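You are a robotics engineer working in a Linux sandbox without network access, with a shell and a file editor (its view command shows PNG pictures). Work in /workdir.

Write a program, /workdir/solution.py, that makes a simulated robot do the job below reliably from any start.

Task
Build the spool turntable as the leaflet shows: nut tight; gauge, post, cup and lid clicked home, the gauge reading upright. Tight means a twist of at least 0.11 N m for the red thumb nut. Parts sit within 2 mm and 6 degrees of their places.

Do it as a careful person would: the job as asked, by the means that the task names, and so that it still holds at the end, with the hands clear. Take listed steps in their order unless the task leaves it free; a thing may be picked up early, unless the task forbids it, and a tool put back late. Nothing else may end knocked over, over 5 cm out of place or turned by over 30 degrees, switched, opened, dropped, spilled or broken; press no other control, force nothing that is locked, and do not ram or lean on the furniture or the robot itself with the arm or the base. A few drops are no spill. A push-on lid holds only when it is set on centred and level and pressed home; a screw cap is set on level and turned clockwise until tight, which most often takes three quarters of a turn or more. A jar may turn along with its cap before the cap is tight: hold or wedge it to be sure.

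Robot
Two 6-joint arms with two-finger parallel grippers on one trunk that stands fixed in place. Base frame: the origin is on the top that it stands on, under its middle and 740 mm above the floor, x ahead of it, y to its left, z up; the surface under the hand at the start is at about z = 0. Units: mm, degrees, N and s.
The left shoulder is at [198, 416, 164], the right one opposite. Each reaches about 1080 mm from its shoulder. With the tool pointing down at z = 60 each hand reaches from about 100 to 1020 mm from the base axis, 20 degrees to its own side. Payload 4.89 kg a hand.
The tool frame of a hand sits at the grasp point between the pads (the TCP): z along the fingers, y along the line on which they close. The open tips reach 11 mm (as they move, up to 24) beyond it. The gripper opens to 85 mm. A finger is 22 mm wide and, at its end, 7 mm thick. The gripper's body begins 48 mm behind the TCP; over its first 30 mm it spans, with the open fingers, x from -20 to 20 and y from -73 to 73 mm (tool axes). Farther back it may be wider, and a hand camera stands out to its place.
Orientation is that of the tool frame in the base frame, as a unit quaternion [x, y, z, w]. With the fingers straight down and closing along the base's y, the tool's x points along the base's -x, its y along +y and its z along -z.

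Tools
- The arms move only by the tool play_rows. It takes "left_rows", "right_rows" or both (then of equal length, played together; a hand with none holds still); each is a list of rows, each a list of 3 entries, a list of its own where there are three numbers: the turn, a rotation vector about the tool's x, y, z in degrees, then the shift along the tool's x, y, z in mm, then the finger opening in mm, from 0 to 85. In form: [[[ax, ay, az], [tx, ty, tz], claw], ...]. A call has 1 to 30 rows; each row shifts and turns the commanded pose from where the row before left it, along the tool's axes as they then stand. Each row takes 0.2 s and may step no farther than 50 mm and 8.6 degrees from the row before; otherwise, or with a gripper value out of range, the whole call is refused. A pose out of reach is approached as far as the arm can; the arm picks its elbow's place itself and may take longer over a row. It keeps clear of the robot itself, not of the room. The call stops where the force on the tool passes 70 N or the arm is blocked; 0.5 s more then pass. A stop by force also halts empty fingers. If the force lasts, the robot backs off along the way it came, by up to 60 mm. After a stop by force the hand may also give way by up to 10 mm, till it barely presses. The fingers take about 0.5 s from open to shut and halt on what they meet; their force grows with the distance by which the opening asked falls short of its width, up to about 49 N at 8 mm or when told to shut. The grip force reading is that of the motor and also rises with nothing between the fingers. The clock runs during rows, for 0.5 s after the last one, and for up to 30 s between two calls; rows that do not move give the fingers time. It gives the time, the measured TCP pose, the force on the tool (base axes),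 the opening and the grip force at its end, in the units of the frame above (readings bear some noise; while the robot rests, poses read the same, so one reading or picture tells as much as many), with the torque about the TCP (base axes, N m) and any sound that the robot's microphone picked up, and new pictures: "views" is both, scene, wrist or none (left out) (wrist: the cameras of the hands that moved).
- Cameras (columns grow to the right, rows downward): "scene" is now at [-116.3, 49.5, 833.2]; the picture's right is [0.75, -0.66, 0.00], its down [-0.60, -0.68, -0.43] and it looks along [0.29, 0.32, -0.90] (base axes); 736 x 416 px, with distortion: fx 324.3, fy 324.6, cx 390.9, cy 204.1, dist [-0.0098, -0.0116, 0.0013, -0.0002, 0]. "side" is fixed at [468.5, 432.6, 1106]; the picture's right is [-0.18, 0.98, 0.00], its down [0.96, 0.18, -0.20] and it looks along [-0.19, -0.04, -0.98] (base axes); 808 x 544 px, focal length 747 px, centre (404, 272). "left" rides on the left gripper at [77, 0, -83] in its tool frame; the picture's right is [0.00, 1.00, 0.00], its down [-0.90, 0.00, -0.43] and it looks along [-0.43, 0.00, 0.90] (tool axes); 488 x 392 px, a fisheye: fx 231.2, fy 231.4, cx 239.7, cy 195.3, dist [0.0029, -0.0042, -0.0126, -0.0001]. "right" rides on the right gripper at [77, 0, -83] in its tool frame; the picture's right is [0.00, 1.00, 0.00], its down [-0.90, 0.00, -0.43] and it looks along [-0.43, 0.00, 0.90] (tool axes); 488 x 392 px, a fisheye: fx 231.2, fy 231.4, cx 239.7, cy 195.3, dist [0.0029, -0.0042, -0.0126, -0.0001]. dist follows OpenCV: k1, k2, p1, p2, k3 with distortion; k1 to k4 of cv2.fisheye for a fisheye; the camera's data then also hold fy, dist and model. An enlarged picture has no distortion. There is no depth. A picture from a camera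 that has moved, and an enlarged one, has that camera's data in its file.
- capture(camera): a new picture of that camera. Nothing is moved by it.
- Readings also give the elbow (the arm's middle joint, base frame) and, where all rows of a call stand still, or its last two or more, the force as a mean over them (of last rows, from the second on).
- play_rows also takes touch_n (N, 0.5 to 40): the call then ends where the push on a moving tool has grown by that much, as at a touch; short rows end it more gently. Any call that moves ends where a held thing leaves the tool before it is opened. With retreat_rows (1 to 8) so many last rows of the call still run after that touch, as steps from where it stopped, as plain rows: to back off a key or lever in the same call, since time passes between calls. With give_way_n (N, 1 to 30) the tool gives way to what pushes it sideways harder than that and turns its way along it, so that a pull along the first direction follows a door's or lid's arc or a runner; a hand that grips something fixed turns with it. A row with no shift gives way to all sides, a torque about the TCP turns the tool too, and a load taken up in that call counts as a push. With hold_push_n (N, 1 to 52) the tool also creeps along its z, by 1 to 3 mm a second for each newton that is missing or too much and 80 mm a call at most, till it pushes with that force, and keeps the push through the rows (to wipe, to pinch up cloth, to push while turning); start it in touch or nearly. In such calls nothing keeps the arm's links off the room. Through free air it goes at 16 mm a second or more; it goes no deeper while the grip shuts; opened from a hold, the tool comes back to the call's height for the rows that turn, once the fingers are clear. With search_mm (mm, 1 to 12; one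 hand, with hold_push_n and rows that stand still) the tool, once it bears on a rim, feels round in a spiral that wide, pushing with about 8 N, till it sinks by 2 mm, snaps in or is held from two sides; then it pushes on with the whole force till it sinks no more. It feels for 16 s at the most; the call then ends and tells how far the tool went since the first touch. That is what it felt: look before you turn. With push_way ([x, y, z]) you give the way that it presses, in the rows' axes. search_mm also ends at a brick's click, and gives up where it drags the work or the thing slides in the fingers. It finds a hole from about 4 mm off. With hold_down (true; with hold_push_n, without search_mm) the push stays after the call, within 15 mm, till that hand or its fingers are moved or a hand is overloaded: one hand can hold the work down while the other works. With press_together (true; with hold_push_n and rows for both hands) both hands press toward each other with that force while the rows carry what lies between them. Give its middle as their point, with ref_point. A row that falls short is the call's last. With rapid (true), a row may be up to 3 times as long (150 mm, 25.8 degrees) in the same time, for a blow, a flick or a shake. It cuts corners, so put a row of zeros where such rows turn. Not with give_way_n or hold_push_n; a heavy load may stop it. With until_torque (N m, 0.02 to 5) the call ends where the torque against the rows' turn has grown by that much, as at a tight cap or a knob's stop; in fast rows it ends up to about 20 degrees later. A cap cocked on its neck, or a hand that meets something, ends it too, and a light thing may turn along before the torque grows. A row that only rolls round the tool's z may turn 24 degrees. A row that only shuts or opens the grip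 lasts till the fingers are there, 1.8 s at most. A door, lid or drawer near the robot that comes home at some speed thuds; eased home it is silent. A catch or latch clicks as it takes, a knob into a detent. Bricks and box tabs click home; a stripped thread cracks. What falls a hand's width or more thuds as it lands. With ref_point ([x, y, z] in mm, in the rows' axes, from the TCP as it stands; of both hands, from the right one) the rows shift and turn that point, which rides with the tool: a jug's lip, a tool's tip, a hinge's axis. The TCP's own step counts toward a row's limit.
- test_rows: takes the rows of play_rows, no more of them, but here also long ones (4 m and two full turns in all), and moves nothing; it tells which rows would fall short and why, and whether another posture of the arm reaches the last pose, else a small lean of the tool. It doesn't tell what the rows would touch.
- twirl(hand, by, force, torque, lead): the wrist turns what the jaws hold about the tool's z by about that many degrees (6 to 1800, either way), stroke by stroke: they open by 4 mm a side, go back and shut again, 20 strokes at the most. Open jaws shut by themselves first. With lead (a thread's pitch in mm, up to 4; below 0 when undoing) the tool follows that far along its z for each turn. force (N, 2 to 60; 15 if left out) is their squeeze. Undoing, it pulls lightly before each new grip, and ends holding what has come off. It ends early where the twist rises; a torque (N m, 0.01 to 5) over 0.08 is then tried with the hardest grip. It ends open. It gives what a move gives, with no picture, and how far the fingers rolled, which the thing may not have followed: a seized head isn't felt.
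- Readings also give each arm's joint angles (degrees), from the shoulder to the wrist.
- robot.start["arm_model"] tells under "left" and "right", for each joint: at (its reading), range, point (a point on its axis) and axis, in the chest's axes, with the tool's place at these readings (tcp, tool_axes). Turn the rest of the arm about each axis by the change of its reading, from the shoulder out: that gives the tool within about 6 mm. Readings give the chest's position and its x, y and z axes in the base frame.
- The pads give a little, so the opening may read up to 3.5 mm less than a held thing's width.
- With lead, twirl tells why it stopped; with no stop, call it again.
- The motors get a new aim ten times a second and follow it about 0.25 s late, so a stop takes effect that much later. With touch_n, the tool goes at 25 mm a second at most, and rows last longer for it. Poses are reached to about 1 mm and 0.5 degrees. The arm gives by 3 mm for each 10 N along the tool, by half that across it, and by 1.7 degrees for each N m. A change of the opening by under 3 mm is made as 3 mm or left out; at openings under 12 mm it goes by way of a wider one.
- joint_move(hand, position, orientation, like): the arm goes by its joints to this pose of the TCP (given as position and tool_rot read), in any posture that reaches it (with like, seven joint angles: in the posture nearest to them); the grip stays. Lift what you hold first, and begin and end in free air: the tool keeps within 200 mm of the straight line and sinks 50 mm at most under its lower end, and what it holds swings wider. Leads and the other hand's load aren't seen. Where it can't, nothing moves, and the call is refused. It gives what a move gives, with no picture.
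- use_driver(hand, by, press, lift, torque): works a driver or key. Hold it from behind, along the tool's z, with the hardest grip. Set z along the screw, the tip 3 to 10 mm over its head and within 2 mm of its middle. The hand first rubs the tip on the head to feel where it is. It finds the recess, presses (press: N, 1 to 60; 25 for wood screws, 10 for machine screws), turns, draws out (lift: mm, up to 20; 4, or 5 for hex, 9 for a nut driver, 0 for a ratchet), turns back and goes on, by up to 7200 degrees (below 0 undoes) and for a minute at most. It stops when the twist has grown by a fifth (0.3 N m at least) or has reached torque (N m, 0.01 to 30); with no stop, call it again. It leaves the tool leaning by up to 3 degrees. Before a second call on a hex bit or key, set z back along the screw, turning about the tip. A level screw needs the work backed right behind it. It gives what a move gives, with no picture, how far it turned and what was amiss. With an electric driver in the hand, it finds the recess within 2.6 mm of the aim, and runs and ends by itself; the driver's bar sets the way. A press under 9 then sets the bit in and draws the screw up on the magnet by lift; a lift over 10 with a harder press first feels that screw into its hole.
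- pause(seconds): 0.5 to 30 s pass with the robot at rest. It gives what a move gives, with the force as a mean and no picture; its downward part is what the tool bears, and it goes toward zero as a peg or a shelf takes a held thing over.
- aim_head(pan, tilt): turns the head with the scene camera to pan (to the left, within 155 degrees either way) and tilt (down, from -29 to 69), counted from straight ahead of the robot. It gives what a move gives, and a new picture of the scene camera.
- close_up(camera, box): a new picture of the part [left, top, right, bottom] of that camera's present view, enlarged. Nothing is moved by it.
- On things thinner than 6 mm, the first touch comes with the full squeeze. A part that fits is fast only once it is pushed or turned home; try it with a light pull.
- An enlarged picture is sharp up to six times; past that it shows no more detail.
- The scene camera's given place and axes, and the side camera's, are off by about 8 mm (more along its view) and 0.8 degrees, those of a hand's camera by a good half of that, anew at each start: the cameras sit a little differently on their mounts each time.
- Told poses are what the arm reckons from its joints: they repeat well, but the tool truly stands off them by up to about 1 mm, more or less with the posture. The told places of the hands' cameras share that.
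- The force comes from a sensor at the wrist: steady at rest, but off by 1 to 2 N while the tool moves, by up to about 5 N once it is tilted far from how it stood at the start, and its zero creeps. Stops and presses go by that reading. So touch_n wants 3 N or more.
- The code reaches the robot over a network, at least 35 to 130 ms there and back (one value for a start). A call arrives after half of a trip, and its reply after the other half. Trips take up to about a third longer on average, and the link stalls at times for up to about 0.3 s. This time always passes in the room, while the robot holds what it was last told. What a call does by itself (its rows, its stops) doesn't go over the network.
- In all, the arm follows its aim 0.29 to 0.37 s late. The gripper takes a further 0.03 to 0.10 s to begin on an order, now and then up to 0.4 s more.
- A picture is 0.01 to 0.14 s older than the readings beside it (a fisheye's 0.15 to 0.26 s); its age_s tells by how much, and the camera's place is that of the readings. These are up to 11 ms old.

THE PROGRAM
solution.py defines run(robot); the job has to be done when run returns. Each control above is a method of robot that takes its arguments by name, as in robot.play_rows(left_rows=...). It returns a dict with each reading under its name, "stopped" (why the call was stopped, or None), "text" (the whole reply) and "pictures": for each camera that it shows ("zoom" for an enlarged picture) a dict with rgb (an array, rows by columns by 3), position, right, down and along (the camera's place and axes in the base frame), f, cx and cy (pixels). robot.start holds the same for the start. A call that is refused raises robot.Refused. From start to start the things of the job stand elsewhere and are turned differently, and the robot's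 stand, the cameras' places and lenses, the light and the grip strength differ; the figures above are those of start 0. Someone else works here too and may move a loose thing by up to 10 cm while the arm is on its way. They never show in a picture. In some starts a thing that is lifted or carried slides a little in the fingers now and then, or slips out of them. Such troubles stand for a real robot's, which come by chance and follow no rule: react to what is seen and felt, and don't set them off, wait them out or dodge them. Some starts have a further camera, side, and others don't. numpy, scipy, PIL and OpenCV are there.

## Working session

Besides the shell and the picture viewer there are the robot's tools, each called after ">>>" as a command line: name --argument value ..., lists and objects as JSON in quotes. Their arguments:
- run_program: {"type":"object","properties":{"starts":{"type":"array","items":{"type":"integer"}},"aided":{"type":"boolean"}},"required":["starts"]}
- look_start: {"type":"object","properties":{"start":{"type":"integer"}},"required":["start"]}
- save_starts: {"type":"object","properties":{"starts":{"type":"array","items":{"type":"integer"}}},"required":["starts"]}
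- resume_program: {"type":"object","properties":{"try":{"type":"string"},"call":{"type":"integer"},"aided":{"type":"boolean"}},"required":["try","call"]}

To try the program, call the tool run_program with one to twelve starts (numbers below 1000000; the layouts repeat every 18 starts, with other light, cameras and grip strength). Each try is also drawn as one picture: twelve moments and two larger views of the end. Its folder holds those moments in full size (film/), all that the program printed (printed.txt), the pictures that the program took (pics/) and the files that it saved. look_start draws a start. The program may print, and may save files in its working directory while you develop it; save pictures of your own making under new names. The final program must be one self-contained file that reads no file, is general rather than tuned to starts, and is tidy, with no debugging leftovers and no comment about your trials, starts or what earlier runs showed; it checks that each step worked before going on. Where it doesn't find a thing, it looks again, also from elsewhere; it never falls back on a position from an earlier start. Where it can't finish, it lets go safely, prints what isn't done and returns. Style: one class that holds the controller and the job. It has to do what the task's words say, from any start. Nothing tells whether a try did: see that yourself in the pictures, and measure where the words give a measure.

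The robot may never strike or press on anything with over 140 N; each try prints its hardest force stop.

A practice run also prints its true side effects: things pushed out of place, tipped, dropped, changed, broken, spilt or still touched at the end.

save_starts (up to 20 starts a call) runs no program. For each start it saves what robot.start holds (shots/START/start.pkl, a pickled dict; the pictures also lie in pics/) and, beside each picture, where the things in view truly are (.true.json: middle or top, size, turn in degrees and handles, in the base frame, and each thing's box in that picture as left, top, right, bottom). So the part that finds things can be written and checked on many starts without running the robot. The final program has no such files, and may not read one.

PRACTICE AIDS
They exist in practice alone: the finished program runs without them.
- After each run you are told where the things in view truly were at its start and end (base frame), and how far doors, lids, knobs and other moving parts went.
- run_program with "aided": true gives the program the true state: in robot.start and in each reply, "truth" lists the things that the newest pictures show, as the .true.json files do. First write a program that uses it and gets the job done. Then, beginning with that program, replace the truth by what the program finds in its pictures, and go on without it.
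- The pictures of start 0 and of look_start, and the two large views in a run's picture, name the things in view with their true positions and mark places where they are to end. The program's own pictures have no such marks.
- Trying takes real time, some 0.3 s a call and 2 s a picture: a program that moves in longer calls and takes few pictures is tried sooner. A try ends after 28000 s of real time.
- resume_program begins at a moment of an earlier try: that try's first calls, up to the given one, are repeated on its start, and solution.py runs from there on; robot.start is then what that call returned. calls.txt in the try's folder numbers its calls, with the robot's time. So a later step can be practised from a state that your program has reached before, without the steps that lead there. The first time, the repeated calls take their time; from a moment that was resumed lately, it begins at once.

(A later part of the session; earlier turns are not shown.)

```bash
cd /workdir/dev && sed -n 1,420p p1_geometry.py
```

```text
"""Builds the spool turntable with both arms, guided by the two hand cameras.

Every thing is modelled as a few drums and slabs. The models are matched to the
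edges in the pictures to find where things are, and the same models keep the
hands clear of them. Lengths are in mm, angles in degrees, forces in N.
"""

from contextlib import suppress
from itertools import compress, islice, product, takewhile
from math import acos, asin, atan2, cos, degrees, hypot, radians, sin
from types import SimpleNamespace as Record

import cv2
import numpy as np
from scipy.spatial.transform import Rotation

UP = np.array([0.0, 0.0, 1.0])
ON_TABLE = np.eye(6)[[0, 1]]
ON_TABLE_TURNING = np.eye(6)[[0, 1, 5]]
IN_SPACE = np.eye(6)[[0, 1, 2]]
IN_SPACE_TURNING = np.eye(6)[[0, 1, 2, 5]]

# --------------------------------------------------------------------------- the kit


def drum(radius, bottom, top, bevel=0.0, bore=0.0, funnel=0.0, at=(0.0, 0.0)):
    """An upright cylinder with a bevelled top edge and, maybe, a funnelled bore."""
    return Record(radius=radius, bottom=bottom, top=top, bevel=bevel, bore=bore,
                  funnel=funnel, at=np.array(at, float))


def slab(length, width, bottom, top, corner=0.0):
    """A plate with rounded corners, centred on the thing's origin."""
    return Record(half=np.array([length, width]) / 2, bottom=bottom, top=top, corner=corner)


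def shape(colour, drums=(), plate=None, grip=None, repeat=0):
    """grip: width between the fingers, and their lowest height over the thing's foot.
    repeat: the turn after which it looks the same again; 0 for a round thing."""
    reach = np.linalg.norm(plate.half) if plate and not drums else max(
        [np.linalg.norm(d.at) + d.radius for d in drums] + [max(plate.half) if plate else 0])
    top = max([d.top for d in drums] + [plate.top if plate else 0])
    return Record(colour=colour, drums=drums, plate=plate, grip=grip, repeat=repeat,
                  reach=reach, top=top, span=hypot(reach, max(top, 0.7 * reach if plate else 0)))


MIDDLE, STUD, GAUGE_RING, SOCKET = (0.0, 0.0), (-25.0, 0.0), (76.0, -36.0), (80.0, 41.5)
POD_RINGS = [(-91.0, -50.0), (-91.0, 50.0)]
BASE_CORNERS = [(110, 70), (-110, 70), (-110, -70), (110, -70)]
POCKETS = [(36 * cos(radians(a)), 36 * sin(radians(a))) for a in range(0, 360, 60)]
TRAY_SEATS = list(product((-46.0, 0.0, 46.0), (-23.0, 23.0)))

SHAPES = {
    "leaflet": shape("grey", plate=slab(297, 420, -150, 0), repeat=360),
    "base": shape("grey", [drum(5, 12, 51.2, 1, at=STUD), drum(3, 51.2, 62, 1.2, at=STUD),
                           drum(24.4, 12, 19.2, 0, 21.25, 1.2, GAUGE_RING),
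                           drum(12, 12, 30, 0, 8.2, 1.2, SOCKET)]
                  + [drum(16.6, 12, 24, 0, 13.35, 1.2, at) for at in POD_RINGS],
                  slab(220, 140, 0, 12, 10), (10, 36), 360),
    "tray": shape("grey", [drum(10, 5, 9, at=at) for at in TRAY_SEATS],
                  slab(140, 90, 0, 5, 6), repeat=180),
    "spool": shape("grey", [drum(50, 41, 44, 0, 26, 2), drum(46.5, 3, 41), drum(50, 0, 3)],
                   grip=(26, 18)),
    "platter": shape("blue", [drum(54.7, 0, 5), drum(25.4, 5, 19, 2, 5.2)], grip=(50.8, 6.5)),
    "race": shape("grey", [drum(50, 0, 3), drum(15, 3, 14, 0, 5.2)], grip=(30, 4.5)),
    "cage": shape("orange", [drum(50, 0, 6), drum(20, 6, 14.5, 0, 15.4)]
                  + [drum(0, 6, 6, 0, 8.3, at=at) for at in POCKETS], grip=(40, 7.3), repeat=60),
    "gauge": shape("grey", [drum(21, 0, 17.2, 1)], slab(30, 20, 17.2, 17.2), (42, 8.7), 360),
    "pod": shape("grey", [drum(13, 35, 40, 1.2), drum(12.95, 5, 35), drum(13, 1.2, 5), drum(11.8, 0, 1.2)],
                 grip=(26, 19)),
    "cup": shape("yellow", [drum(15, 0, 21.3, 0, 11.3, 1.1)], grip=(30, 4)),
    "lid": shape("teal", [drum(15, 0, 14, 1)], grip=(30, 3)),
    "felt": shape("pink", [drum(11, 0, 18, 1)], grip=(22, 9.7)),
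    "nut": shape("red", [drum(10.9, 0, 13, 0, 3), drum(0, 13, 13, 0, 4)], grip=(22, 2.5)),
    "post": shape("grey", [drum(8, 0, 38), drum(5, 38, 47, 1.2)], grip=(16, 21)),
    "stud": shape("grey", [drum(5, 12, 62)], grip=(10, 36)),
    "column": shape("grey", [drum(75, 0, 30), drum(66, 30, 220)]),
    "mast": shape("grey", [drum(46, 0, 115), drum(36, 90, 115, at=(42, 0)),
                           drum(30, 115, 300, at=(-10, 0))]),
    "ball": shape("grey", [drum(7, 2, 16, 3)], grip=(16, 5)),
}
DISCS = ("race", "cage", "platter", "spool")
REVERSIBLE = ("pod", "felt", "spool")
TELLTALES = {"gauge": (6.0, 17.2), "lid": (11.3, 0.0), "nut": (5.1, 0.0)}
BALL_RADIUS = 8.0
SPOOL_WALL = 36.8
FELT_PINCH = 19.5
LEAFLET_SLOPE = 62.0
NUT_HOME, NUT_TORQUE, THREAD_PITCH = 51.2, 0.18, 1.0


def fitting(kind, hand, support, site, entry, seat, clicks=False):
    """A step of the leaflet: a part goes to a site on its support. Its foot begins to
    engage at the height `entry` over the table and comes to rest at `seat`."""
    where = np.add(SUPPORTS[support], site)
    hover = max(entry, 63 if tuple(where) == STUD else 0) + 9
    return Record(kind=kind, hand=hand, support=support, site=site, where=where, hover=hover,
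                  entry=entry, seat=seat, clicks=clicks)


SUPPORTS = {"base": MIDDLE, "race": STUD, "cage": STUD, "platter": STUD, "post": SOCKET, "cup": SOCKET}
STEPS = [
    *(fitting("pod", "left", "base", site, 24, 12) for site in POD_RINGS),
    fitting("gauge", "right", "base", GAUGE_RING, 19.2, 12, clicks=True),
    fitting("race", "left", "base", STUD, 51.2, 12),
    fitting("cage", "left", "race", MIDDLE, 26, 15),
    *(fitting("ball", "left", "cage", site, 21, 15) for site in POCKETS),
    fitting("platter", "right", "base", STUD, 51.2, 31),
    fitting("nut", "right", "base", STUD, 62, 57),
    fitting("post", "right", "base", SOCKET, 30, 12, clicks=True),
    fitting("cup", "right", "post", MIDDLE, 59, 50, clicks=True),
    fitting("felt", "right", "cup", MIDDLE, 71.3, 63.3),
    fitting("lid", "right", "cup", MIDDLE, 81.3, 71.3, clicks=True),
    fitting("spool", "right", "platter", MIDDLE, 50, 36),
]


def run_of(steps):
    """The first steps, as far as one hand does them."""
    return list(takewhile(lambda step: step.hand == steps[0].hand, steps))


# Colours as log(red / green), log(blue / green) and log(green), less those of the mat.
COLOURS = [
    ("mat", (0, 0, -0.1)), ("grey", (0.24, 0.11, 0.42)), ("grey", (0.23, 0.16, -0.7)),
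    ("orange", (0.82, -0.45, -0.26)), ("blue", (-0.22, 0.65, -0.26)),
    ("pink", (0.62, 0.25, -0.04)), ("red", (1.05, 0.05, -0.5)), ("yellow", (0.42, -0.9, 0.15)),
    ("teal", (-0.55, 0.12, 0.1)), ("green", (-0.6, -0.6, -0.5)),
]

# --------------------------------------------------------------------------- the robot

SIDES = {"left": 1.0, "right": -1.0}
CAMERA_AT = np.array([77.0, 0.0, -83.0])
CAMERA_AXES = Rotation.from_euler("xyz", [-25.52, 0, 90], degrees=True).as_matrix()
HAND_BODY = np.array(
    [(x, y, z) for x, z in ((0, -48), *product((-21, 21), (-48, -64, -80))) for y in range(-74, 75, 16)]
    + [(radius * cos(a), radius * sin(a), z) for a in np.arange(14) * np.pi / 7
       for radius, z in ((46, -92), (46, -112), (46, -150), (65, -210), (65, -300))]
    + [CAMERA_AT + corner for corner in product((-22, -7, 7, 22), (-22, -7, 7, 22), (-22, 22))])
MAST = np.array([-160.0, 0.0, 250.0])
PITCHES = (0, -10, -20, 10, -30, -40)
STEEP_PITCHES = range(-60, 31, 5)
APPROACH, RELEASE = 12.0, 7.0
FIXTURES = [("column", (60, 420, 0)), ("column", (60, -420, 0)), ("mast", (0, 0, 0))]


def turn(vector):
    """The rotation matrix of a rotation vector in degrees."""
    return cv2.Rodrigues(np.radians(np.asarray(vector, float)))[0]


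def turn_between(first, second):
    """The rotation vector from one orientation to another, in the axes of the first."""
    return Rotation.from_matrix(first.T @ second).as_rotvec(degrees=True)


def wrap(angle, period=360):
    return (angle + period / 2) % period - period / 2


def heading(rot):
    """The turn of a thing about the vertical."""
    return degrees(atan2(-rot[0, 1], rot[1, 1]))


def tilt_of(rot):
    """How far a thing is from upright."""
    return degrees(acos(np.clip(rot[2, 2], -1, 1)))


def stance(yaw, pitch=0.0):
    """The tool pointing down with its camera on the -x side, tipped by pitch (below 0:
    toward the camera's side) and then turned by yaw."""
    return turn([0, 0, yaw]) @ turn([0, 180 - pitch, 0])


def pitch_of(rot):
    return degrees(asin(np.clip(-rot[2, 0], -1, 1)))


def tip_length(opening):
    """How far the fingertips reach beyond the TCP."""
    return float(np.interp(opening, [0, 16, 30, 42, 50, 70, 85],
                           [24.3, 24.4, 23.7, 22.4, 21.0, 16.4, 11.2]))


def hand_points(opening):
    """Points on the outside of the fingers, the gripper and its camera, in tool axes."""
    inner, tip = opening / 2, tip_length(opening)
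    points = []
    for back, thick in ((0, 7.3), (8, 7.3), (17, 8), (27, 15), (37, 24), (50, 34)):
        points += [(x, side * y, tip - back) for x in (-11, -5.5, 0, 5.5, 11)
                   for y in (inner, inner + thick) for side in (-1, 1)]
    points += [(x, side * (inner + y), tip - back) for x in (-18, 18) for side in (-1, 1)
               for back, y in ((48, 6), (48, 18), (60, 0), (60, 14), (60, 28))]
    return np.vstack([points, HAND_BODY])


def grip_pose(part, yaw, pitch):
    """The tool's pose when it grips a standing part at this yaw and pitch."""
    width, low = part.shape.grip
    rot, side = stance(yaw, pitch), 1 if pitch > 0 else -1
    inset = 11 * cos(radians(pitch)) * (1 - abs(pitch) / 55)
    if part.kind == "ball":
        inset, low = 6 - abs(pitch) / 7, low if part.on else low / 2
    corner = part.pos + low * UP + turn([0, 0, yaw]) @ (-side * inset, 0, 0)
    aside = SPOOL_WALL if part.kind == "spool" else 0.0
    return corner - rot @ (11 * side, aside, tip_length(width)), rot


def rescue_grips(part):
    """The tool poses that grip a part however it lies, with the fingers closing level."""
    axis, tilt = part.rot[:, 2], tilt_of(part.rot)
    toward = degrees(atan2(axis[1], axis[0]))
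    yaws = (toward, toward + 180) if 6 < tilt < 170 else range(0, 360, 30)
    if tilt < (65 if part.kind in DISCS else 40):
        lean = Rotation.align_vectors([axis], [UP])[0].as_matrix()
        for yaw, pitch, higher in product(yaws, (20, *PITCHES), (0, 2)):
            pos, rot = grip_pose(thing(part.kind, higher * UP), yaw, pitch)
            yield part.pos + lean @ pos, lean @ rot
    elif part.kind not in DISCS:
        for yaw, pitch, depth in product(yaws, STEEP_PITCHES, (10, 7, 5.5, 4.5)):
            inside = depth / (cos(radians(pitch)) + abs(sin(radians(pitch))))
            rot = stance(yaw, pitch)
            point = np.sign(pitch) * (11 - inside), 0, tip_length(part.shape.grip[0]) - inside
            yield middle_of(part) - rot @ point, rot


def grip_on(hand, part, pos, rot):
    """How a part lies in a hand that is at this pose."""
    return Record(hand=hand, part=part, pos=(part.pos - pos) @ rot, rot=rot.T @ part.rot,
                  origin=part.pos.copy(), score=None)


def resting_pitch(grip):
    """The tool's pitch at which a held part is best stood on the table, and how poorly."""
    part = grip.part
    body = skin(part.shape) @ grip.rot.T + grip.pos
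    fingers = hand_points(part.shape.grip[0] + RELEASE)
    options = []
    for pitch in STEEP_PITCHES:
        rot = stance(0, pitch)
        drop = max(0.0, (body @ rot[2]).min() - (fingers @ rot[2]).min())
        lean = 0.0 if part.kind == "ball" else unsteadiness(part, rot @ grip.rot)
        options.append((lean + drop / 8 + abs(pitch) / 400, pitch))
    return min(options)[::-1]


def off_line(point, first, second):
    """The distance of a point from the line between two others."""
    way = second - first
    along = min(1.0, max(0.0, (point - first) @ way / (way @ way)))
    return float(np.linalg.norm(point - first - along * way))


def wrist_roll(hand, pos, rot):
    """The last joint's angle at this tool pose; None if the arm can't take the pose
    with its elbow up and clear of the robot."""
    side, along = SIDES[hand], rot[:, 2]
    foot = np.array([60.0, 420.0 * side, 0.0])
    hub = foot + 164 * UP
    wrist = pos - 242 * along - hub
    out = hypot(wrist[0], wrist[1])
    if out < 150:
        return None
    swing = atan2(wrist[1], wrist[0]) + side * asin(134 / out)
    ahead = np.array([cos(swing), sin(swing), 0])
    aside = side * np.array([sin(swing), -cos(swing), 0])
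    if abs(swing) > radians(167) or abs(along @ aside) > 0.82:
        return None
    link = ahead * -(along @ UP) + UP * (along @ ahead)
    link /= np.linalg.norm(link)
    span = wrist - 100 * link - 134 * aside
    bend = (span @ span - 425 ** 2 - 392 ** 2) / (2 * 425 * 392)
    if not cos(radians(157.5)) < bend < cos(radians(10)):
        return None
    lean = atan2(span @ ahead, span[2]) - atan2(392 * sin(acos(bend)), 425 + 392 * bend)
    elbow = hub + 425 * (sin(lean) * ahead + cos(lean) * UP)
    shoulder, upper_end = hub + 138 * aside, elbow + 138 * aside
    camera, body = pos + rot @ CAMERA_AT, pos - 90 * along
    other = foot * [1, -1, 1]
    roll = degrees(atan2(np.cross(link, rot[:, 0]) @ along, -link @ rot[:, 0]))
    margins = [
        168 - abs(roll),
        hub[2] + span[2] - 135,
        off_line(camera, foot, hub) - 105,
        min(off_line(camera, hub, shoulder), off_line(camera, shoulder, upper_end)) - 114,
        off_line(camera, elbow, hub + span) - 112,
        min(off_line(body, hub, shoulder), off_line(body, shoulder, upper_end)) - 146,
        off_line(MAST, shoulder, upper_end) - 228,
        hypot(*(upper_end - MAST)[:2]) - 185,
        off_line(camera, other, other + 200 * UP) - 108,
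        min(off_line(body + k * rot[:, 1], other, other + 200 * UP) - least
            for k, least in ((-50, 128), (0, 133), (50, 128))),
    ]
    return roll if min(margins) > 0 else None


def well_in_reach(hand, pos, rot, spare=8.0):
    """Whether the arm can take this pose and those a little to each side of it."""
    return all(wrist_roll(hand, pos + spare * np.array(way), rot) is not None
               for way in ((1, 0, 0), (-1, 0, 0), (0, 1, 0), (0, -1, 0)))


def in_reach(step, pos, rot, spare=8.0):
    """Whether a step's hand gets to its site while the base stands at this pose."""
    part = thing(step.kind, pos + rot @ (*step.where, step.seat))
    yaws = range(0, 360, 30)
    if step.kind == "nut":
        return sum(well_in_reach(step.hand, *grip_pose(part, yaw, 0), spare) for yaw in yaws) > 10
    return any(well_in_reach(step.hand, *grip_pose(part, yaw, pitch), spare)
               for pitch in PITCHES for yaw in yaws)


# --------------------------------------------------------------------------- solids


def thing(kind, pos, rot=None):
    """A thing of the kit at a place; `on` is the thing that carries it, if any."""
    return Record(kind=kind, shape=SHAPES[kind], pos=np.array(pos, float),
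                  rot=np.eye(3) if rot is None else rot, on=None, marks=None)


def middle_of(item):
    return item.pos + item.shape.top / 2 * item.rot[:, 2]


def turned_over(item):
    return thing(item.kind, item.pos + item.shape.top * item.rot[:, 2], item.rot @ turn([180, 0, 0]))


def tipping(item):
    """The ways in which a round thing can move: three shifts, and two tips about its middle."""
    tips = [np.r_[np.cross(np.radians(axis), item.pos - middle_of(item)), axis] for axis in item.rot.T[:2]]
    return np.vstack([IN_SPACE, tips])


def ways_to_fall(kind):
    """The turns from upright, as rotation vectors, from which a dropped part is matched."""
    tilts = [15, 32, 50] if kind in DISCS else [25, 60, 90] if kind in REVERSIBLE else [25, 60, 90, 120, 155]
    spins = [tilt * np.array([cos(radians(a)), sin(radians(a)), 0])
             for tilt in tilts for a in range(0, 360, 30 if tilt in (50, 90) else 60)]
    return [(0, 0, 0)] + spins + [(180, 0, 0)] * (kind not in REVERSIBLE + DISCS)


def unsteadiness(part, rot):
    """How poorly a part ends up if let go in this orientation: under 1 if it is sure to
    stand, 1.5 if it lies on its side, more if it may end upside down."""
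    tilt = tilt_of(rot)
    tilt = min(tilt, 180 - tilt) if part.kind in REVERSIBLE else tilt
    steady = degrees(atan2(part.shape.reach, part.shape.top / 2))
    return min(tilt / (0.75 * steady), 1.5 + abs(tilt - 90) / (90 - steady))


def move_together(things, shift, spin):
    """Turns the things about the first one's origin, then shifts them."""
    pivot = things[0].pos.copy()
    for each in things:
        each.pos = pivot + spin @ (each.pos - pivot) + shift
        each.rot = spin @ each.rot


def gaps(item, points):
    """The distances of points from a thing; below 0 inside it."""
    local = (points - item.pos) @ item.rot
    solids = [(np.linalg.norm(local[..., :2] - d.at, axis=-1) - d.radius, d)
              for d in item.shape.drums if d.radius]
    plate = item.shape.plate
    if plate:
        edge = np.abs(local[..., :2]) - plate.half + plate.corner
        solids.append((np.linalg.norm(np.maximum(edge, 0), axis=-1)
                       + np.minimum(edge.max(-1), 0) - plate.corner, plate))
    nearest = np.inf
    for beside, solid in solids:
        over = np.maximum(local[..., 2] - solid.top, solid.bottom - local[..., 2])
        outside = np.hypot(np.maximum(beside, 0), np.maximum(over, 0))
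        nearest = np.minimum(nearest, outside + np.minimum(np.maximum(beside, over), 0))
    return nearest


def ring(at, radius, height, step):
    """Points round a level circle, with their tangents."""
    angle = np.linspace(0, 2 * np.pi, max(12, int(2 * np.pi * radius / step)), endpoint=False)
    c, s = np.cos(angle), np.sin(angle)
    return np.c_[at[0] + radius * c, at[1] + radius * s, 0 * c + height], np.c_[-s, c, 0 * c]


def skin(form):
    """Points on the underside and round the rims of a round part, in its own axes."""
    widest = max(form.drums, key=lambda d: d.radius)
    rims = [(radius, 0) for radius in np.arange(widest.radius, 0, -9)]
    rims += [(d.radius, d.top) for d in form.drums if d.radius]
    return np.vstack([ring(MIDDLE, radius, height, 8)[0] for radius, height in rims])


def line(first, second, step):
    """Points along a straight edge, short of its ends, with their tangents."""
    first, second = np.array(first, float), np.array(second, float)
    length = np.linalg.norm(second - first)
    count = max(1, int(length / step))
    points = first + (np.arange(count)[:, None] + 0.5) / count * (second - first)
    return points, np.tile((second - first) / length, (count, 1))


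def edges(item, eye, step):
    """Points and tangents of the rims and outlines that a thing may show to an eye."""
    if item.marks is not None:
        return item.marks[0] @ item.rot.T + item.pos, item.marks[1] @ item.rot.T
    eye = (eye - item.pos) @ item.rot
    found = []
    if item.kind == "ball":
        points, tangents = ring((0, 0), BALL_RADIUS, 0, step / 2)
        facing = Rotation.align_vectors([eye - BALL_RADIUS * UP], [UP])[0]
        found.append((facing.apply(points) + BALL_RADIUS * UP, facing.apply(tangents)))
    for d in item.shape.drums if item.kind != "ball" else ():
        rims = {(d.radius - d.bevel, d.top), (d.radius, d.top - d.bevel), (d.radius, d.bottom),
                (d.bore + d.funnel, d.top), (d.bore, d.top - d.funnel)}
        found += [ring(d.at, radius, height, step) for radius, height in sorted(rims) if radius]
        way = eye[:2] - d.at
```

```bash
cd /workdir/dev && cat tu_t.py t_drop.py; cat off.py | head -80
```

```text
# usage: tu_t.py RUN time kind : rescue grips for the part as known at the first view after that time
from off import *
D=load(sys.argv[1]+'*'); t=float(sys.argv[2]); kind=sys.argv[3]
d=next(d for d in D if d['t']>t); b=builder(); b.things=world(d); b.walls[0]=b.known('leaflet').pos[0]+130
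part=[x for x in b.things if x.kind==kind and x.on is None][-1]
print(part.pos,part.rot[:,2],b.walls)
for x in b.things:
    g=gaps(x,skin(part.shape)@part.rot.T+part.pos).min()
    if x is not part and g<70: print('  near',x.kind,round(g,1),x.pos)
opening=part.shape.grip[0]+APPROACH; n=0; R=[]
for hand,(pos,rot) in product(SIDES,rescue_grips(part)):
    e=b.effort(hand,pos,rot,opening,TALLEST,[part]); reach=wrist_roll(hand,pos,rot) is not None
    P=hand_points(opening); room=b.room(P@rot.T+pos,[part])-CLEARANCE*(P[:,2]<-32)
    R.append((hand,round(heading(rot)),round(pitch_of(rot)),reach,round(room.min(),1),P[room.argmin()].round(),round(e,1)))
for r in sorted(R,key=lambda r:-r[4]-100*r[3])[:10]: print(r)

import random
DROPS = None
CHANCE = 0.5
SEED = 0
_glide = TurntableBuilder.glide
def glide(self, hand, path, pace=40.0):
    global DROPS
    if DROPS is None:
        rng = random.Random(int(self.robot.start['pictures']['left']['rgb'].sum()) + SEED)
        DROPS = {n: rng.uniform(0.15, 1.0) for n in range(18) if rng.random() < CHANCE * (0.6 if 5 <= n <= 10 else 1)}
    if self.held and pace == 16 and self.number in DROPS:
        share = DROPS.pop(self.number)
        poses, steps = [self.aim[hand]] + list(path), []
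        for (pos, rot), (next_pos, next_rot) in zip(poses, poses[1:]):
            spin = turn_between(rot, next_rot)
            count = int(max(np.linalg.norm(next_pos - pos) / pace, np.linalg.norm(spin) / 8)) + 1
            steps += [(pos + (next_pos - pos) * k / count, rot @ turn(spin * k / count)) for k in range(1, count + 1)]
        k = int(share * (len(steps) - 1)); steps = (steps + [steps[-1]] * 3)[:k + 3]
        if len(steps) > 30:
            self.play(hand, steps[:-30], pace=50); k -= len(steps) - 30; steps = steps[-30:]
        rows = self.rows(hand, steps)
        for row in rows[k:]: row[2] = float(min(85, self.state[hand + '_width'] + 8))
        self.call('play_rows', **{hand + '_rows': rows}); self.aim[hand] = steps[-1]; self.opening[hand] = rows[-1][2]
        TROUBLES_IN.append(self.number)
        raise RuntimeError(f"the {self.let_go().kind} slipped INJECTED {share:.2f}")
    return _glide(self, hand, path, pace)
TurntableBuilder.glide = glide
TROUBLES_IN = []
_dump = dump
def dump():
    print('dropped at steps', TROUBLES_IN); _dump()
import sys,pickle,time,glob,re; sys.path.insert(0,'/workdir/dev')
from sol import *
import sol
from mont import mont
np.set_printoptions(precision=2,suppress=True,linewidth=220)
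def builder():
    st=pickle.load(open('/workdir/shots/0/start.pkl','rb'))
    return TurntableBuilder(Record(start=st,Refused=ValueError))
def view(d,mount=None):
    v=Record(hand=d['hand'],pos=d['pos'].copy(),rot=d['rot'],opening=d['opening'],focal=d['focal'],dist=d['dist'],centre=d['centre'],field=None,colours=None,d=d)
    v.rgb=cv2.imdecode(d['png'],1); v.soft=np.sqrt(cv2.GaussianBlur(v.rgb.astype(np.float32),(0,0),0.8)+4)
    mount_view(v,d['mount'] if mount is None else mount); return v
def load(run): return pickle.load(open(glob.glob(f'/workdir/runs/{run}')[0]+'/views.pkl','rb'))
def world(d):
    T=[thing(k,p,r) for k,p,r,on,h in d['things']]
    for t,(k,p,r,on,h) in zip(T,d['things']):
        t.on=next((u for u in T if u.kind==on),None); t.isheld=h
    return T
def draw(b,v,subjects,scale=1,col=(255,0,255),im=None,gain=True):
    if im is None:
        im=v.rgb.astype('f4'); im=np.clip(im*(230/np.percentile(im,99.5) if gain else 1),0,255).astype('u1')
        im=cv2.resize(im,None,fx=scale,fy=scale,interpolation=cv2.INTER_CUBIC)
    for s in subjects:
        P,px,n,_=b.outline(v,[s],ON_TABLE)
        for u in (px+.5)*scale-.5: cv2.circle(im,(int(round(u[0])),int(round(u[1]))),0 if scale<1.5 else 1,col,-1)
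    return im
def truth(run,when='start'):
    pass
def snap(run,step):
    c,blob=pickle.load(open(glob.glob(f'/workdir/runs/{run}')[0]+'/snaps.pkl','rb'))[step]
    b=builder(); vars(b).update(pickle.loads(blob)); b.tried=[]
    for t in b.things: t.shape=SHAPES[t.kind]; t.marks=None
    return b
```

```bash
cd /workdir/dev && for c in "041_start120 1630 post" "041_start124 2035 post" "041_start128 448 pod"; do echo "== $c"; python3 tu_t.py $c | cut -c1-170 | head -12; done
```

```text
== 041_start120 1630 post
[361.06 320.92   7.72] [ 0.33 -0.94  0.  ] [ 588.41 1020.  ]
  near leaflet 12.2 [458.41 496.54 131.12]
  near base 1.4 [279.16 409.03   0.  ]
  near gauge 60.2 [272.76 325.18  12.  ]
('left', -71, 25, True, np.float64(-5.9), array([-21.,  70., -48.]), inf)
('right', -71, 25, True, np.float64(-5.9), array([-21.,  70., -48.]), inf)
('left', -71, 25, True, np.float64(-6.3), array([-21.,  70., -48.]), inf)
('right', -71, 25, True, np.float64(-6.3), array([-21.,  70., -48.]), inf)
('right', -71, 30, True, np.float64(-6.5), array([-21.,  70., -48.]), inf)
('right', -71, 30, True, np.float64(-6.7), array([ 99., -22., -61.]), inf)
('left', -71, 25, True, np.float64(-6.8), array([-21.,  70., -48.]), inf)
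('right', -71, 25, True, np.float64(-6.8), array([-21.,  70., -48.]), inf)
== 041_start124 2035 post
[357.62 307.9    8.26] [-0.74 -0.67 -0.01] [ 611.31 1020.  ]
  near leaflet 47.9 [481.31 405.55 131.12]
  near base 3.6 [270.77 408.87   0.  ]
  near cup 4.6 [361.51 282.4    0.  ]
('left', -138, 0, True, np.float64(-6.7), array([ 6., 21., 16.]), inf)
('left', 42, 0, True, np.float64(-6.7), array([-11., -14.,  16.]), inf)
('right', -138, 0, True, np.float64(-6.7), array([ 6., 21., 16.]), inf)
('right', 42, 0, True, np.float64(-6.7), array([-11., -14.,  16.]), inf)
('left', -138, 5, True, np.float64(-7.1), array([ 6., 21., 16.]), inf)
('left', 42, -5, True, np.float64(-7.1), array([ -6., -21.,  16.]), inf)
('right', -138, 5, True, np.float64(-7.1), array([ 6., 21., 16.]), inf)
('right', 42, -5, True, np.float64(-7.1), array([ -6., -21.,  16.]), inf)
== 041_start128 448 pod
[358.03 565.39  13.03] [0.23 0.97 0.  ] [ 576.72 1020.  ]
  near leaflet 1.6 [446.72 466.29 131.12]
  near tray 12.0 [304.14 660.58   0.  ]
  near ball 51.0 [327.03 658.24   5.  ]
  near ball 25.8 [322.35 612.48   5.  ]
  near base 31.0 [277.55 426.23   0.  ]
('left', -104, -25, True, np.float64(-13.5), array([-21.,  70., -48.]), inf)
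('left', -104, -25, True, np.float64(-13.9), array([-21.,  70., -48.]), inf)
('left', -104, -25, True, np.float64(-14.5), array([-21.,  70., -48.]), inf)
('left', -104, -20, True, np.float64(-14.5), array([ 21.,  70., -48.]), inf)
('left', -104, -20, True, np.float64(-14.9), array([ 21.,  70., -48.]), inf)
('left', -104, -20, True, np.float64(-15.4), array([ 21.,  70., -48.]), inf)
```

```bash
cd /workdir/dev && sed -n 420,667p p1_geometry.py
```

```text
        way = eye[:2] - d.at
        if d.top - d.bottom > 4 and np.linalg.norm(way) > d.radius + 1:
            for sign in (-1, 1):
                angle = atan2(way[1], way[0]) + sign * acos(d.radius / np.linalg.norm(way))
                x, y = d.at + d.radius * np.array([cos(angle), sin(angle)])
                found.append(line((x, y, d.bottom), (x, y, d.top - d.bevel), step / 2))
    plate = item.shape.plate
    if plate:
        for axis, sign in product((0, 1), (-1, 1)):
            ends = np.zeros((2, 3))
            ends[:, axis] = sign * plate.half[axis]
            ends[:, 1 - axis] = np.array([-1, 1]) * (plate.half[1 - axis] - plate.corner)
            side_seen = plate.bottom == 0 and sign * eye[axis] > plate.half[axis]
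            found.append(line(*(ends + (0 if side_seen else plate.top) * UP), step))
    points, tangents = (np.vstack(each) for each in zip(*found))
    return points @ item.rot.T + item.pos, tangents @ item.rot.T


def behind_box(points, eye, low, high):
    """Which points an upright box hides from an eye."""
    way = eye - points + 1e-9
    first, second = (np.array(low) - points) / way, (np.array(high) - points) / way
    enter, leave = np.minimum(first, second).max(1), np.maximum(first, second).min(1)
    return np.maximum(enter, 0) < np.minimum(leave, 1)


def behind(item, points, eye):
    """Which points a thing hides from an eye."""
    points, eye = (points - item.pos) @ item.rot, (eye - item.pos) @ item.rot
    way = eye - points + 1e-9
    hidden = np.zeros(len(points), bool)
    for d in item.shape.drums:
        if d.radius and item.kind != "ball":
            ends = (np.array([[d.bottom + 0.1], [d.top - d.bevel - 0.1]]) - points[:, 2]) / way[:, 2]
            enter, leave = np.maximum(ends.min(0), 0), np.minimum(ends.max(0), 1)
            start, run = points[:, :2] - d.at, way[:, :2]
            closest = np.clip(-(start * run).sum(1) / (run * run).sum(1), enter, leave)
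            near, far = (np.linalg.norm(start + t[:, None] * run, axis=1) for t in (closest, leave))
            hidden |= (enter < leave) & (near < d.radius - 0.1) & (far > d.bore + d.funnel)
    plate = item.shape.plate
    if plate and plate.top > plate.bottom:
        hidden |= behind_box(points, eye, (*(1 - plate.half), plate.bottom),
                             (*(plate.half - 1), plate.top - 0.5))
    return hidden


def behind_hand(view, points):
    """Which points the hand hides from its own camera."""
    points, eye = (points - view.pos) @ view.rot, (view.eye - view.pos) @ view.rot
    inner, tip = view.opening / 2, tip_length(view.opening)
    hidden = behind_box(points, eye, (-40, -75, -200), (28, 75, -42))
    for flip in ([1, 1, 1], [1, -1, 1]):
        for low, high in (((-12, inner - 1, -48), (12, inner + 9, tip + 1)),
                          ((-15, inner - 1, -48), (15, inner + 26, tip - 22)),
                          ((-20, 3, -60), (20, inner + 45, tip - 40))):
            hidden |= behind_box(points * flip, eye * flip, low, high)
    return hidden


# --------------------------------------------------------------------------- pictures


def mount_view(view, mount):
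    """Places a view's camera, given its mount's offset (shift, then turn) on the hand."""
    view.eye = view.pos + view.rot @ (CAMERA_AT + mount[:3])
    view.axes = view.rot @ CAMERA_AXES @ turn(mount[3:])


def project(view, points):
    """The pixels of points in a view."""
    local = (points - view.eye) @ view.axes
    if view.dist is None:
        return local[..., :2] / np.maximum(local[..., 2:], 1) * view.focal + view.centre
    aside = np.maximum(np.linalg.norm(local[..., :2], axis=-1, keepdims=True), 1e-9)
    angle = np.minimum(np.arctan2(aside, local[..., 2:]), 1.5)
    bent = angle * np.polyval([*view.dist[::-1], 1], angle ** 2)
    return local[..., :2] / aside * bent * view.focal + view.centre


def in_picture(view, pixels, border=3):
    height, width = view.rgb.shape[:2]
    return ((pixels > border) & (pixels < [width - 1 - border, height - 1 - border])).all(-1)


def sample(image, pixels, interpolation=cv2.INTER_LINEAR):
    """An image's values at a grid of pixels; 0 outside."""
    return np.concatenate([cv2.remap(image, pixels[k:k + 30000].astype(np.float32), None, interpolation)
                           for k in range(0, len(pixels), 30000)])


def edge_field(view):
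    """For each pixel: how clearly an edge runs there, and its doubled direction."""
    if view.field is None:
        dx, dy = (cv2.Sobel(view.soft, -1, *order) / 8 for order in ((1, 0), (0, 1)))
        xx, yy, xy = (dx * dx).sum(2), (dy * dy).sum(2), (dx * dy).sum(2)
        view.noise = float(np.sqrt(np.percentile(xx + yy, 30))) + 0.003
        view.field = np.dstack([xx - yy, 2 * xy]) / (xx + yy + (5 * view.noise) ** 2)[..., None]
    return view.field


def sharpness(view, item):
    """To how many pixels the edges of a thing can be matched."""
    return max(0.8, 0.2 * view.focal[0] / np.linalg.norm(item.pos - view.eye))


def edge_agreement(view, pixels, normals, blur):
    """How well each row of pixels lies on edges with these normals: 0 by chance, 1 at best."""
    field = sample(cv2.GaussianBlur(edge_field(view), (0, 0), blur), pixels)
    doubled = np.c_[normals[:, 0] ** 2 - normals[:, 1] ** 2, 2 * normals.prod(1)]
    return field.reshape(len(pixels), -1) @ doubled.astype(np.float32).ravel() / len(normals)


def nearest_edges(view, pixels, normals, span):
    """The offsets along the normals to the strongest edges nearby, and which were found."""
    edge_field(view)
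    offsets = np.arange(-span - 1, span + 1.01, 0.5)
    across = pixels[:, None] + normals[:, None] * offsets[:, None]
    along = normals[:, None, ::-1] * [-1, 1]
    profile = sum(sample(view.soft, across + k * along, cv2.INTER_CUBIC) for k in (-1.2, 0, 1.2)) / 3
    slope = np.linalg.norm(profile[:, 2:] - profile[:, :-2], axis=2)
    peak = np.clip(slope.argmax(1), 1, slope.shape[1] - 2)
    before, at, after = (slope[np.arange(len(peak)), peak + k] for k in (-1, 0, 1))
    exact = offsets[peak + 1] + 0.25 * (before - after) / np.minimum(before - 2 * at + after, -1e-6)
    return exact, (at >= before) & (at >= after) & (at > 3 * view.noise)


def robust_step(slopes, misses, scale, stiffness):
    """The change of the unknowns that best removes the misses, with outliers played down."""
    step = np.zeros(slopes.shape[1])
    for _ in range(6):
        weighted = slopes.T / (1 + ((misses - slopes @ step) / scale) ** 2)
        step = np.linalg.solve(weighted @ slopes + np.diag(stiffness), weighted @ misses)
    return step


def figures_on_top(view, gauge):
    """How far the ink on the gauge's display lies toward its upper edge, where the bold
    figures are: below 0 if the gauge is in truth turned by half a turn."""
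    x, y = np.meshgrid(np.arange(-14, 14.1, 0.25), np.arange(-9, 9.1, 0.25))
    face = np.dstack([x, y, 0 * x + gauge.shape.top]) @ gauge.rot.T + gauge.pos
    shade = np.log(sample(view.soft[..., 1], project(view, face)) + 1)
    ink = cv2.morphologyEx(shade, cv2.MORPH_BLACKHAT, np.ones((13, 13)))
    return float((ink * y).sum() / (ink.sum() + 1e-9))


def telltale(view, part):
    """The evidence that a part is this way round: one of its faces has print or a rim on
    a certain ring, while the other is plain there."""
    radius, height = TELLTALES[part.kind]
    points = ring(MIDDLE, radius, height, 0.5)[0] @ part.rot.T + part.pos
    toward = (view.eye - part.pos) @ part.rot[:, 2] / np.linalg.norm(view.eye - part.pos)
    edginess = np.linalg.norm(sample(edge_field(view), project(view, points)[None]), axis=2).mean()
    return (edginess - 0.2) * max(0.0, (toward if height else -toward) - 0.25)


def marks_on(view, part):
    """Points and tangents, in a part's axes, of the sharp edges that an enlarged picture
    shows on it. They tell a slide in the fingers better than the model's edges do."""
    field = edge_field(view)
    dx, dy = (np.int16(cv2.Sobel(view.soft, -1, *order) * 8 / view.noise) for order in ((1, 0), (0, 1)))
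    pixels = np.argwhere(cv2.Canny(dx, dy, 500, 900, L2gradient=True))[:, ::-1]
    pixels = pixels[::len(pixels) // 2500 + 1]
    rays = np.c_[(pixels - view.centre) / view.focal, np.ones(len(pixels))] @ view.axes.T
    depths = (middle_of(part) - view.eye) @ view.axes[:, 2] + np.linspace(-1, 1, 160) * part.shape.span
    spots = view.eye + rays[:, None] * depths[:, None]
    if part.kind == "ball":
        hits = np.linalg.norm(spots - part.pos - BALL_RADIUS * part.rot[:, 2], axis=2) < BALL_RADIUS + 0.3
    else:
        hits = gaps(part, spots) < 0.5
    points = spots[np.arange(len(spots)), hits.argmax(1)]
    doubled = field[pixels[:, 1], pixels[:, 0]]
    angles = np.arctan2(doubled[:, 1], doubled[:, 0]) / 2
    tangents = np.c_[-np.sin(angles), np.cos(angles)] @ view.axes[:, :2].T
    kept = hits.any(1) & ~behind_hand(view, points)
    return (points[kept] - part.pos) @ part.rot, tangents[kept] @ part.rot


def shine(view, middles):
    """How much a ball at each of these middles would outshine its surroundings, its rim and
    its darkest spot: a mirror ball shows the bright room, ringed by what it lies on."""
    rays = middles - view.eye
    first = np.cross(rays, view.axes[:, 1])
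    frames = np.stack([first, np.cross(rays, first)], 1)
    frames /= np.linalg.norm(frames, axis=2, keepdims=True)
    step, radii = (1.0, (7.5, 10.5)) if view.dist is None else (2.0, (10.5,))
    disc = np.vstack([ring(MIDDLE, radius, 0, step)[0] for radius in np.arange(4, 0, -step)])
    inner, *rings = (sample(view.soft.min(2) ** 2, project(view, middles[:, None] + points[:, :2] @ frames))
                     for points in (disc, *(ring(MIDDLE, radius, 0, 2 * step)[0] for radius in radii)))
    dark, bright = np.percentile(inner, (3, 98), axis=1)
    return bright / (np.max([dark, *(np.percentile(each, 80, axis=1) for each in rings)], axis=0) + 1)


def gleams(view, ball):
    """Whether an enlarged picture shows a ball at its place."""
    return shine(view, ball.pos[None] + BALL_RADIUS * UP)[0] > 1.58


def colour_mask(view, colour):
    """1 at the pixels that are nearer to this colour than to any other known one."""
    if view.colours is None:
        red, green, blue = cv2.split(np.log(view.soft ** 2 + 4))
        tint = np.dstack([red - green, blue - green, green])
        mat = (tint[..., 0] < -0.08) & (tint[..., 1] < 0.02) & (tint[..., :2].sum(2) < -0.2)
        tint -= np.median(tint[mat], axis=0) if mat.mean() > 0.02 else (-0.23, -0.14, 4.9)
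        view.colours = np.argmin([(((tint - known) * (1, 1, 0.25)) ** 2).sum(2)
                                  for _, known in COLOURS], axis=0)
    return np.array([name == colour for name, _ in COLOURS], np.float32)[view.colours]


def likely_places(view, kind, around, reach):
    """Things of a kind wherever the mat round a point shows a patch of their colour and
    size, each with how well the patch suits."""
    form = SHAPES[kind]
    cell, border = (4.0, 12.0) if form.reach > 30 else (1.5, 6.0)
    face = form.plate if form.reach > 60 else max(form.drums, key=lambda d: d.radius)
    steps = np.arange(-reach - form.reach, reach + form.reach, cell)
    ground = np.dstack([*np.meshgrid(around[0] + steps, around[1] + steps),
                        np.full((len(steps),) * 2, face.top)])
    pixels = project(view, ground)
    coloured, mat = (sample(colour_mask(view, name), pixels) for name in (form.colour, "mat"))
    size = int((1.3 * form.reach + border) / cell)
    offsets = np.dstack(np.meshgrid(*[np.arange(-size, size + 1) * cell] * 2))
    yaws = range(-40, 41, 5) if kind == "leaflet" else range(-180, 0, 9) if form.reach > 60 else [0]
    scores = []
    for yaw in yaws:
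        local = offsets @ turn([0, 0, yaw])[:2, :2]
        if kind == "leaflet":
            outside = np.maximum(-local[..., 0], np.abs(local[..., 1]) - face.half[1])
            outside[local[..., 0] > 20] = np.inf
        elif face is form.plate:
            outside = (np.abs(local) - face.half).max(2)
        else:
            outside = np.linalg.norm(local, axis=2) - face.radius
            outside[outside < face.bore - face.radius] = np.inf
        inside, rim = outside < 0, (outside > 1) & (outside < 1 + border)
        scores.append(np.prod([cv2.filter2D(image, -1, mask / mask.sum(), borderType=cv2.BORDER_CONSTANT)
                               for image, mask in ((coloured, inside), (mat, rim))], axis=0))
    best, found = np.max(scores, axis=0), []
    while len(found) < 8 and best.max() > 0.25:
        row, column = np.unravel_index(best.argmax(), best.shape)
        item = thing(kind, [*ground[row, column, :2], 0],
                     turn([0, 0, yaws[np.argmax([score[row, column] for score in scores])]]))
        if kind == "leaflet":
            item.rot = item.rot @ turn([0, -LEAFLET_SLOPE, 0])
            item.pos += face.half[0] * item.rot[:, 0]
        found.append((float(best[row, column]), item))
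        cv2.circle(best, (int(column), int(row)), int(max(form.reach, 20) / cell), 0, -1)
    return found
```

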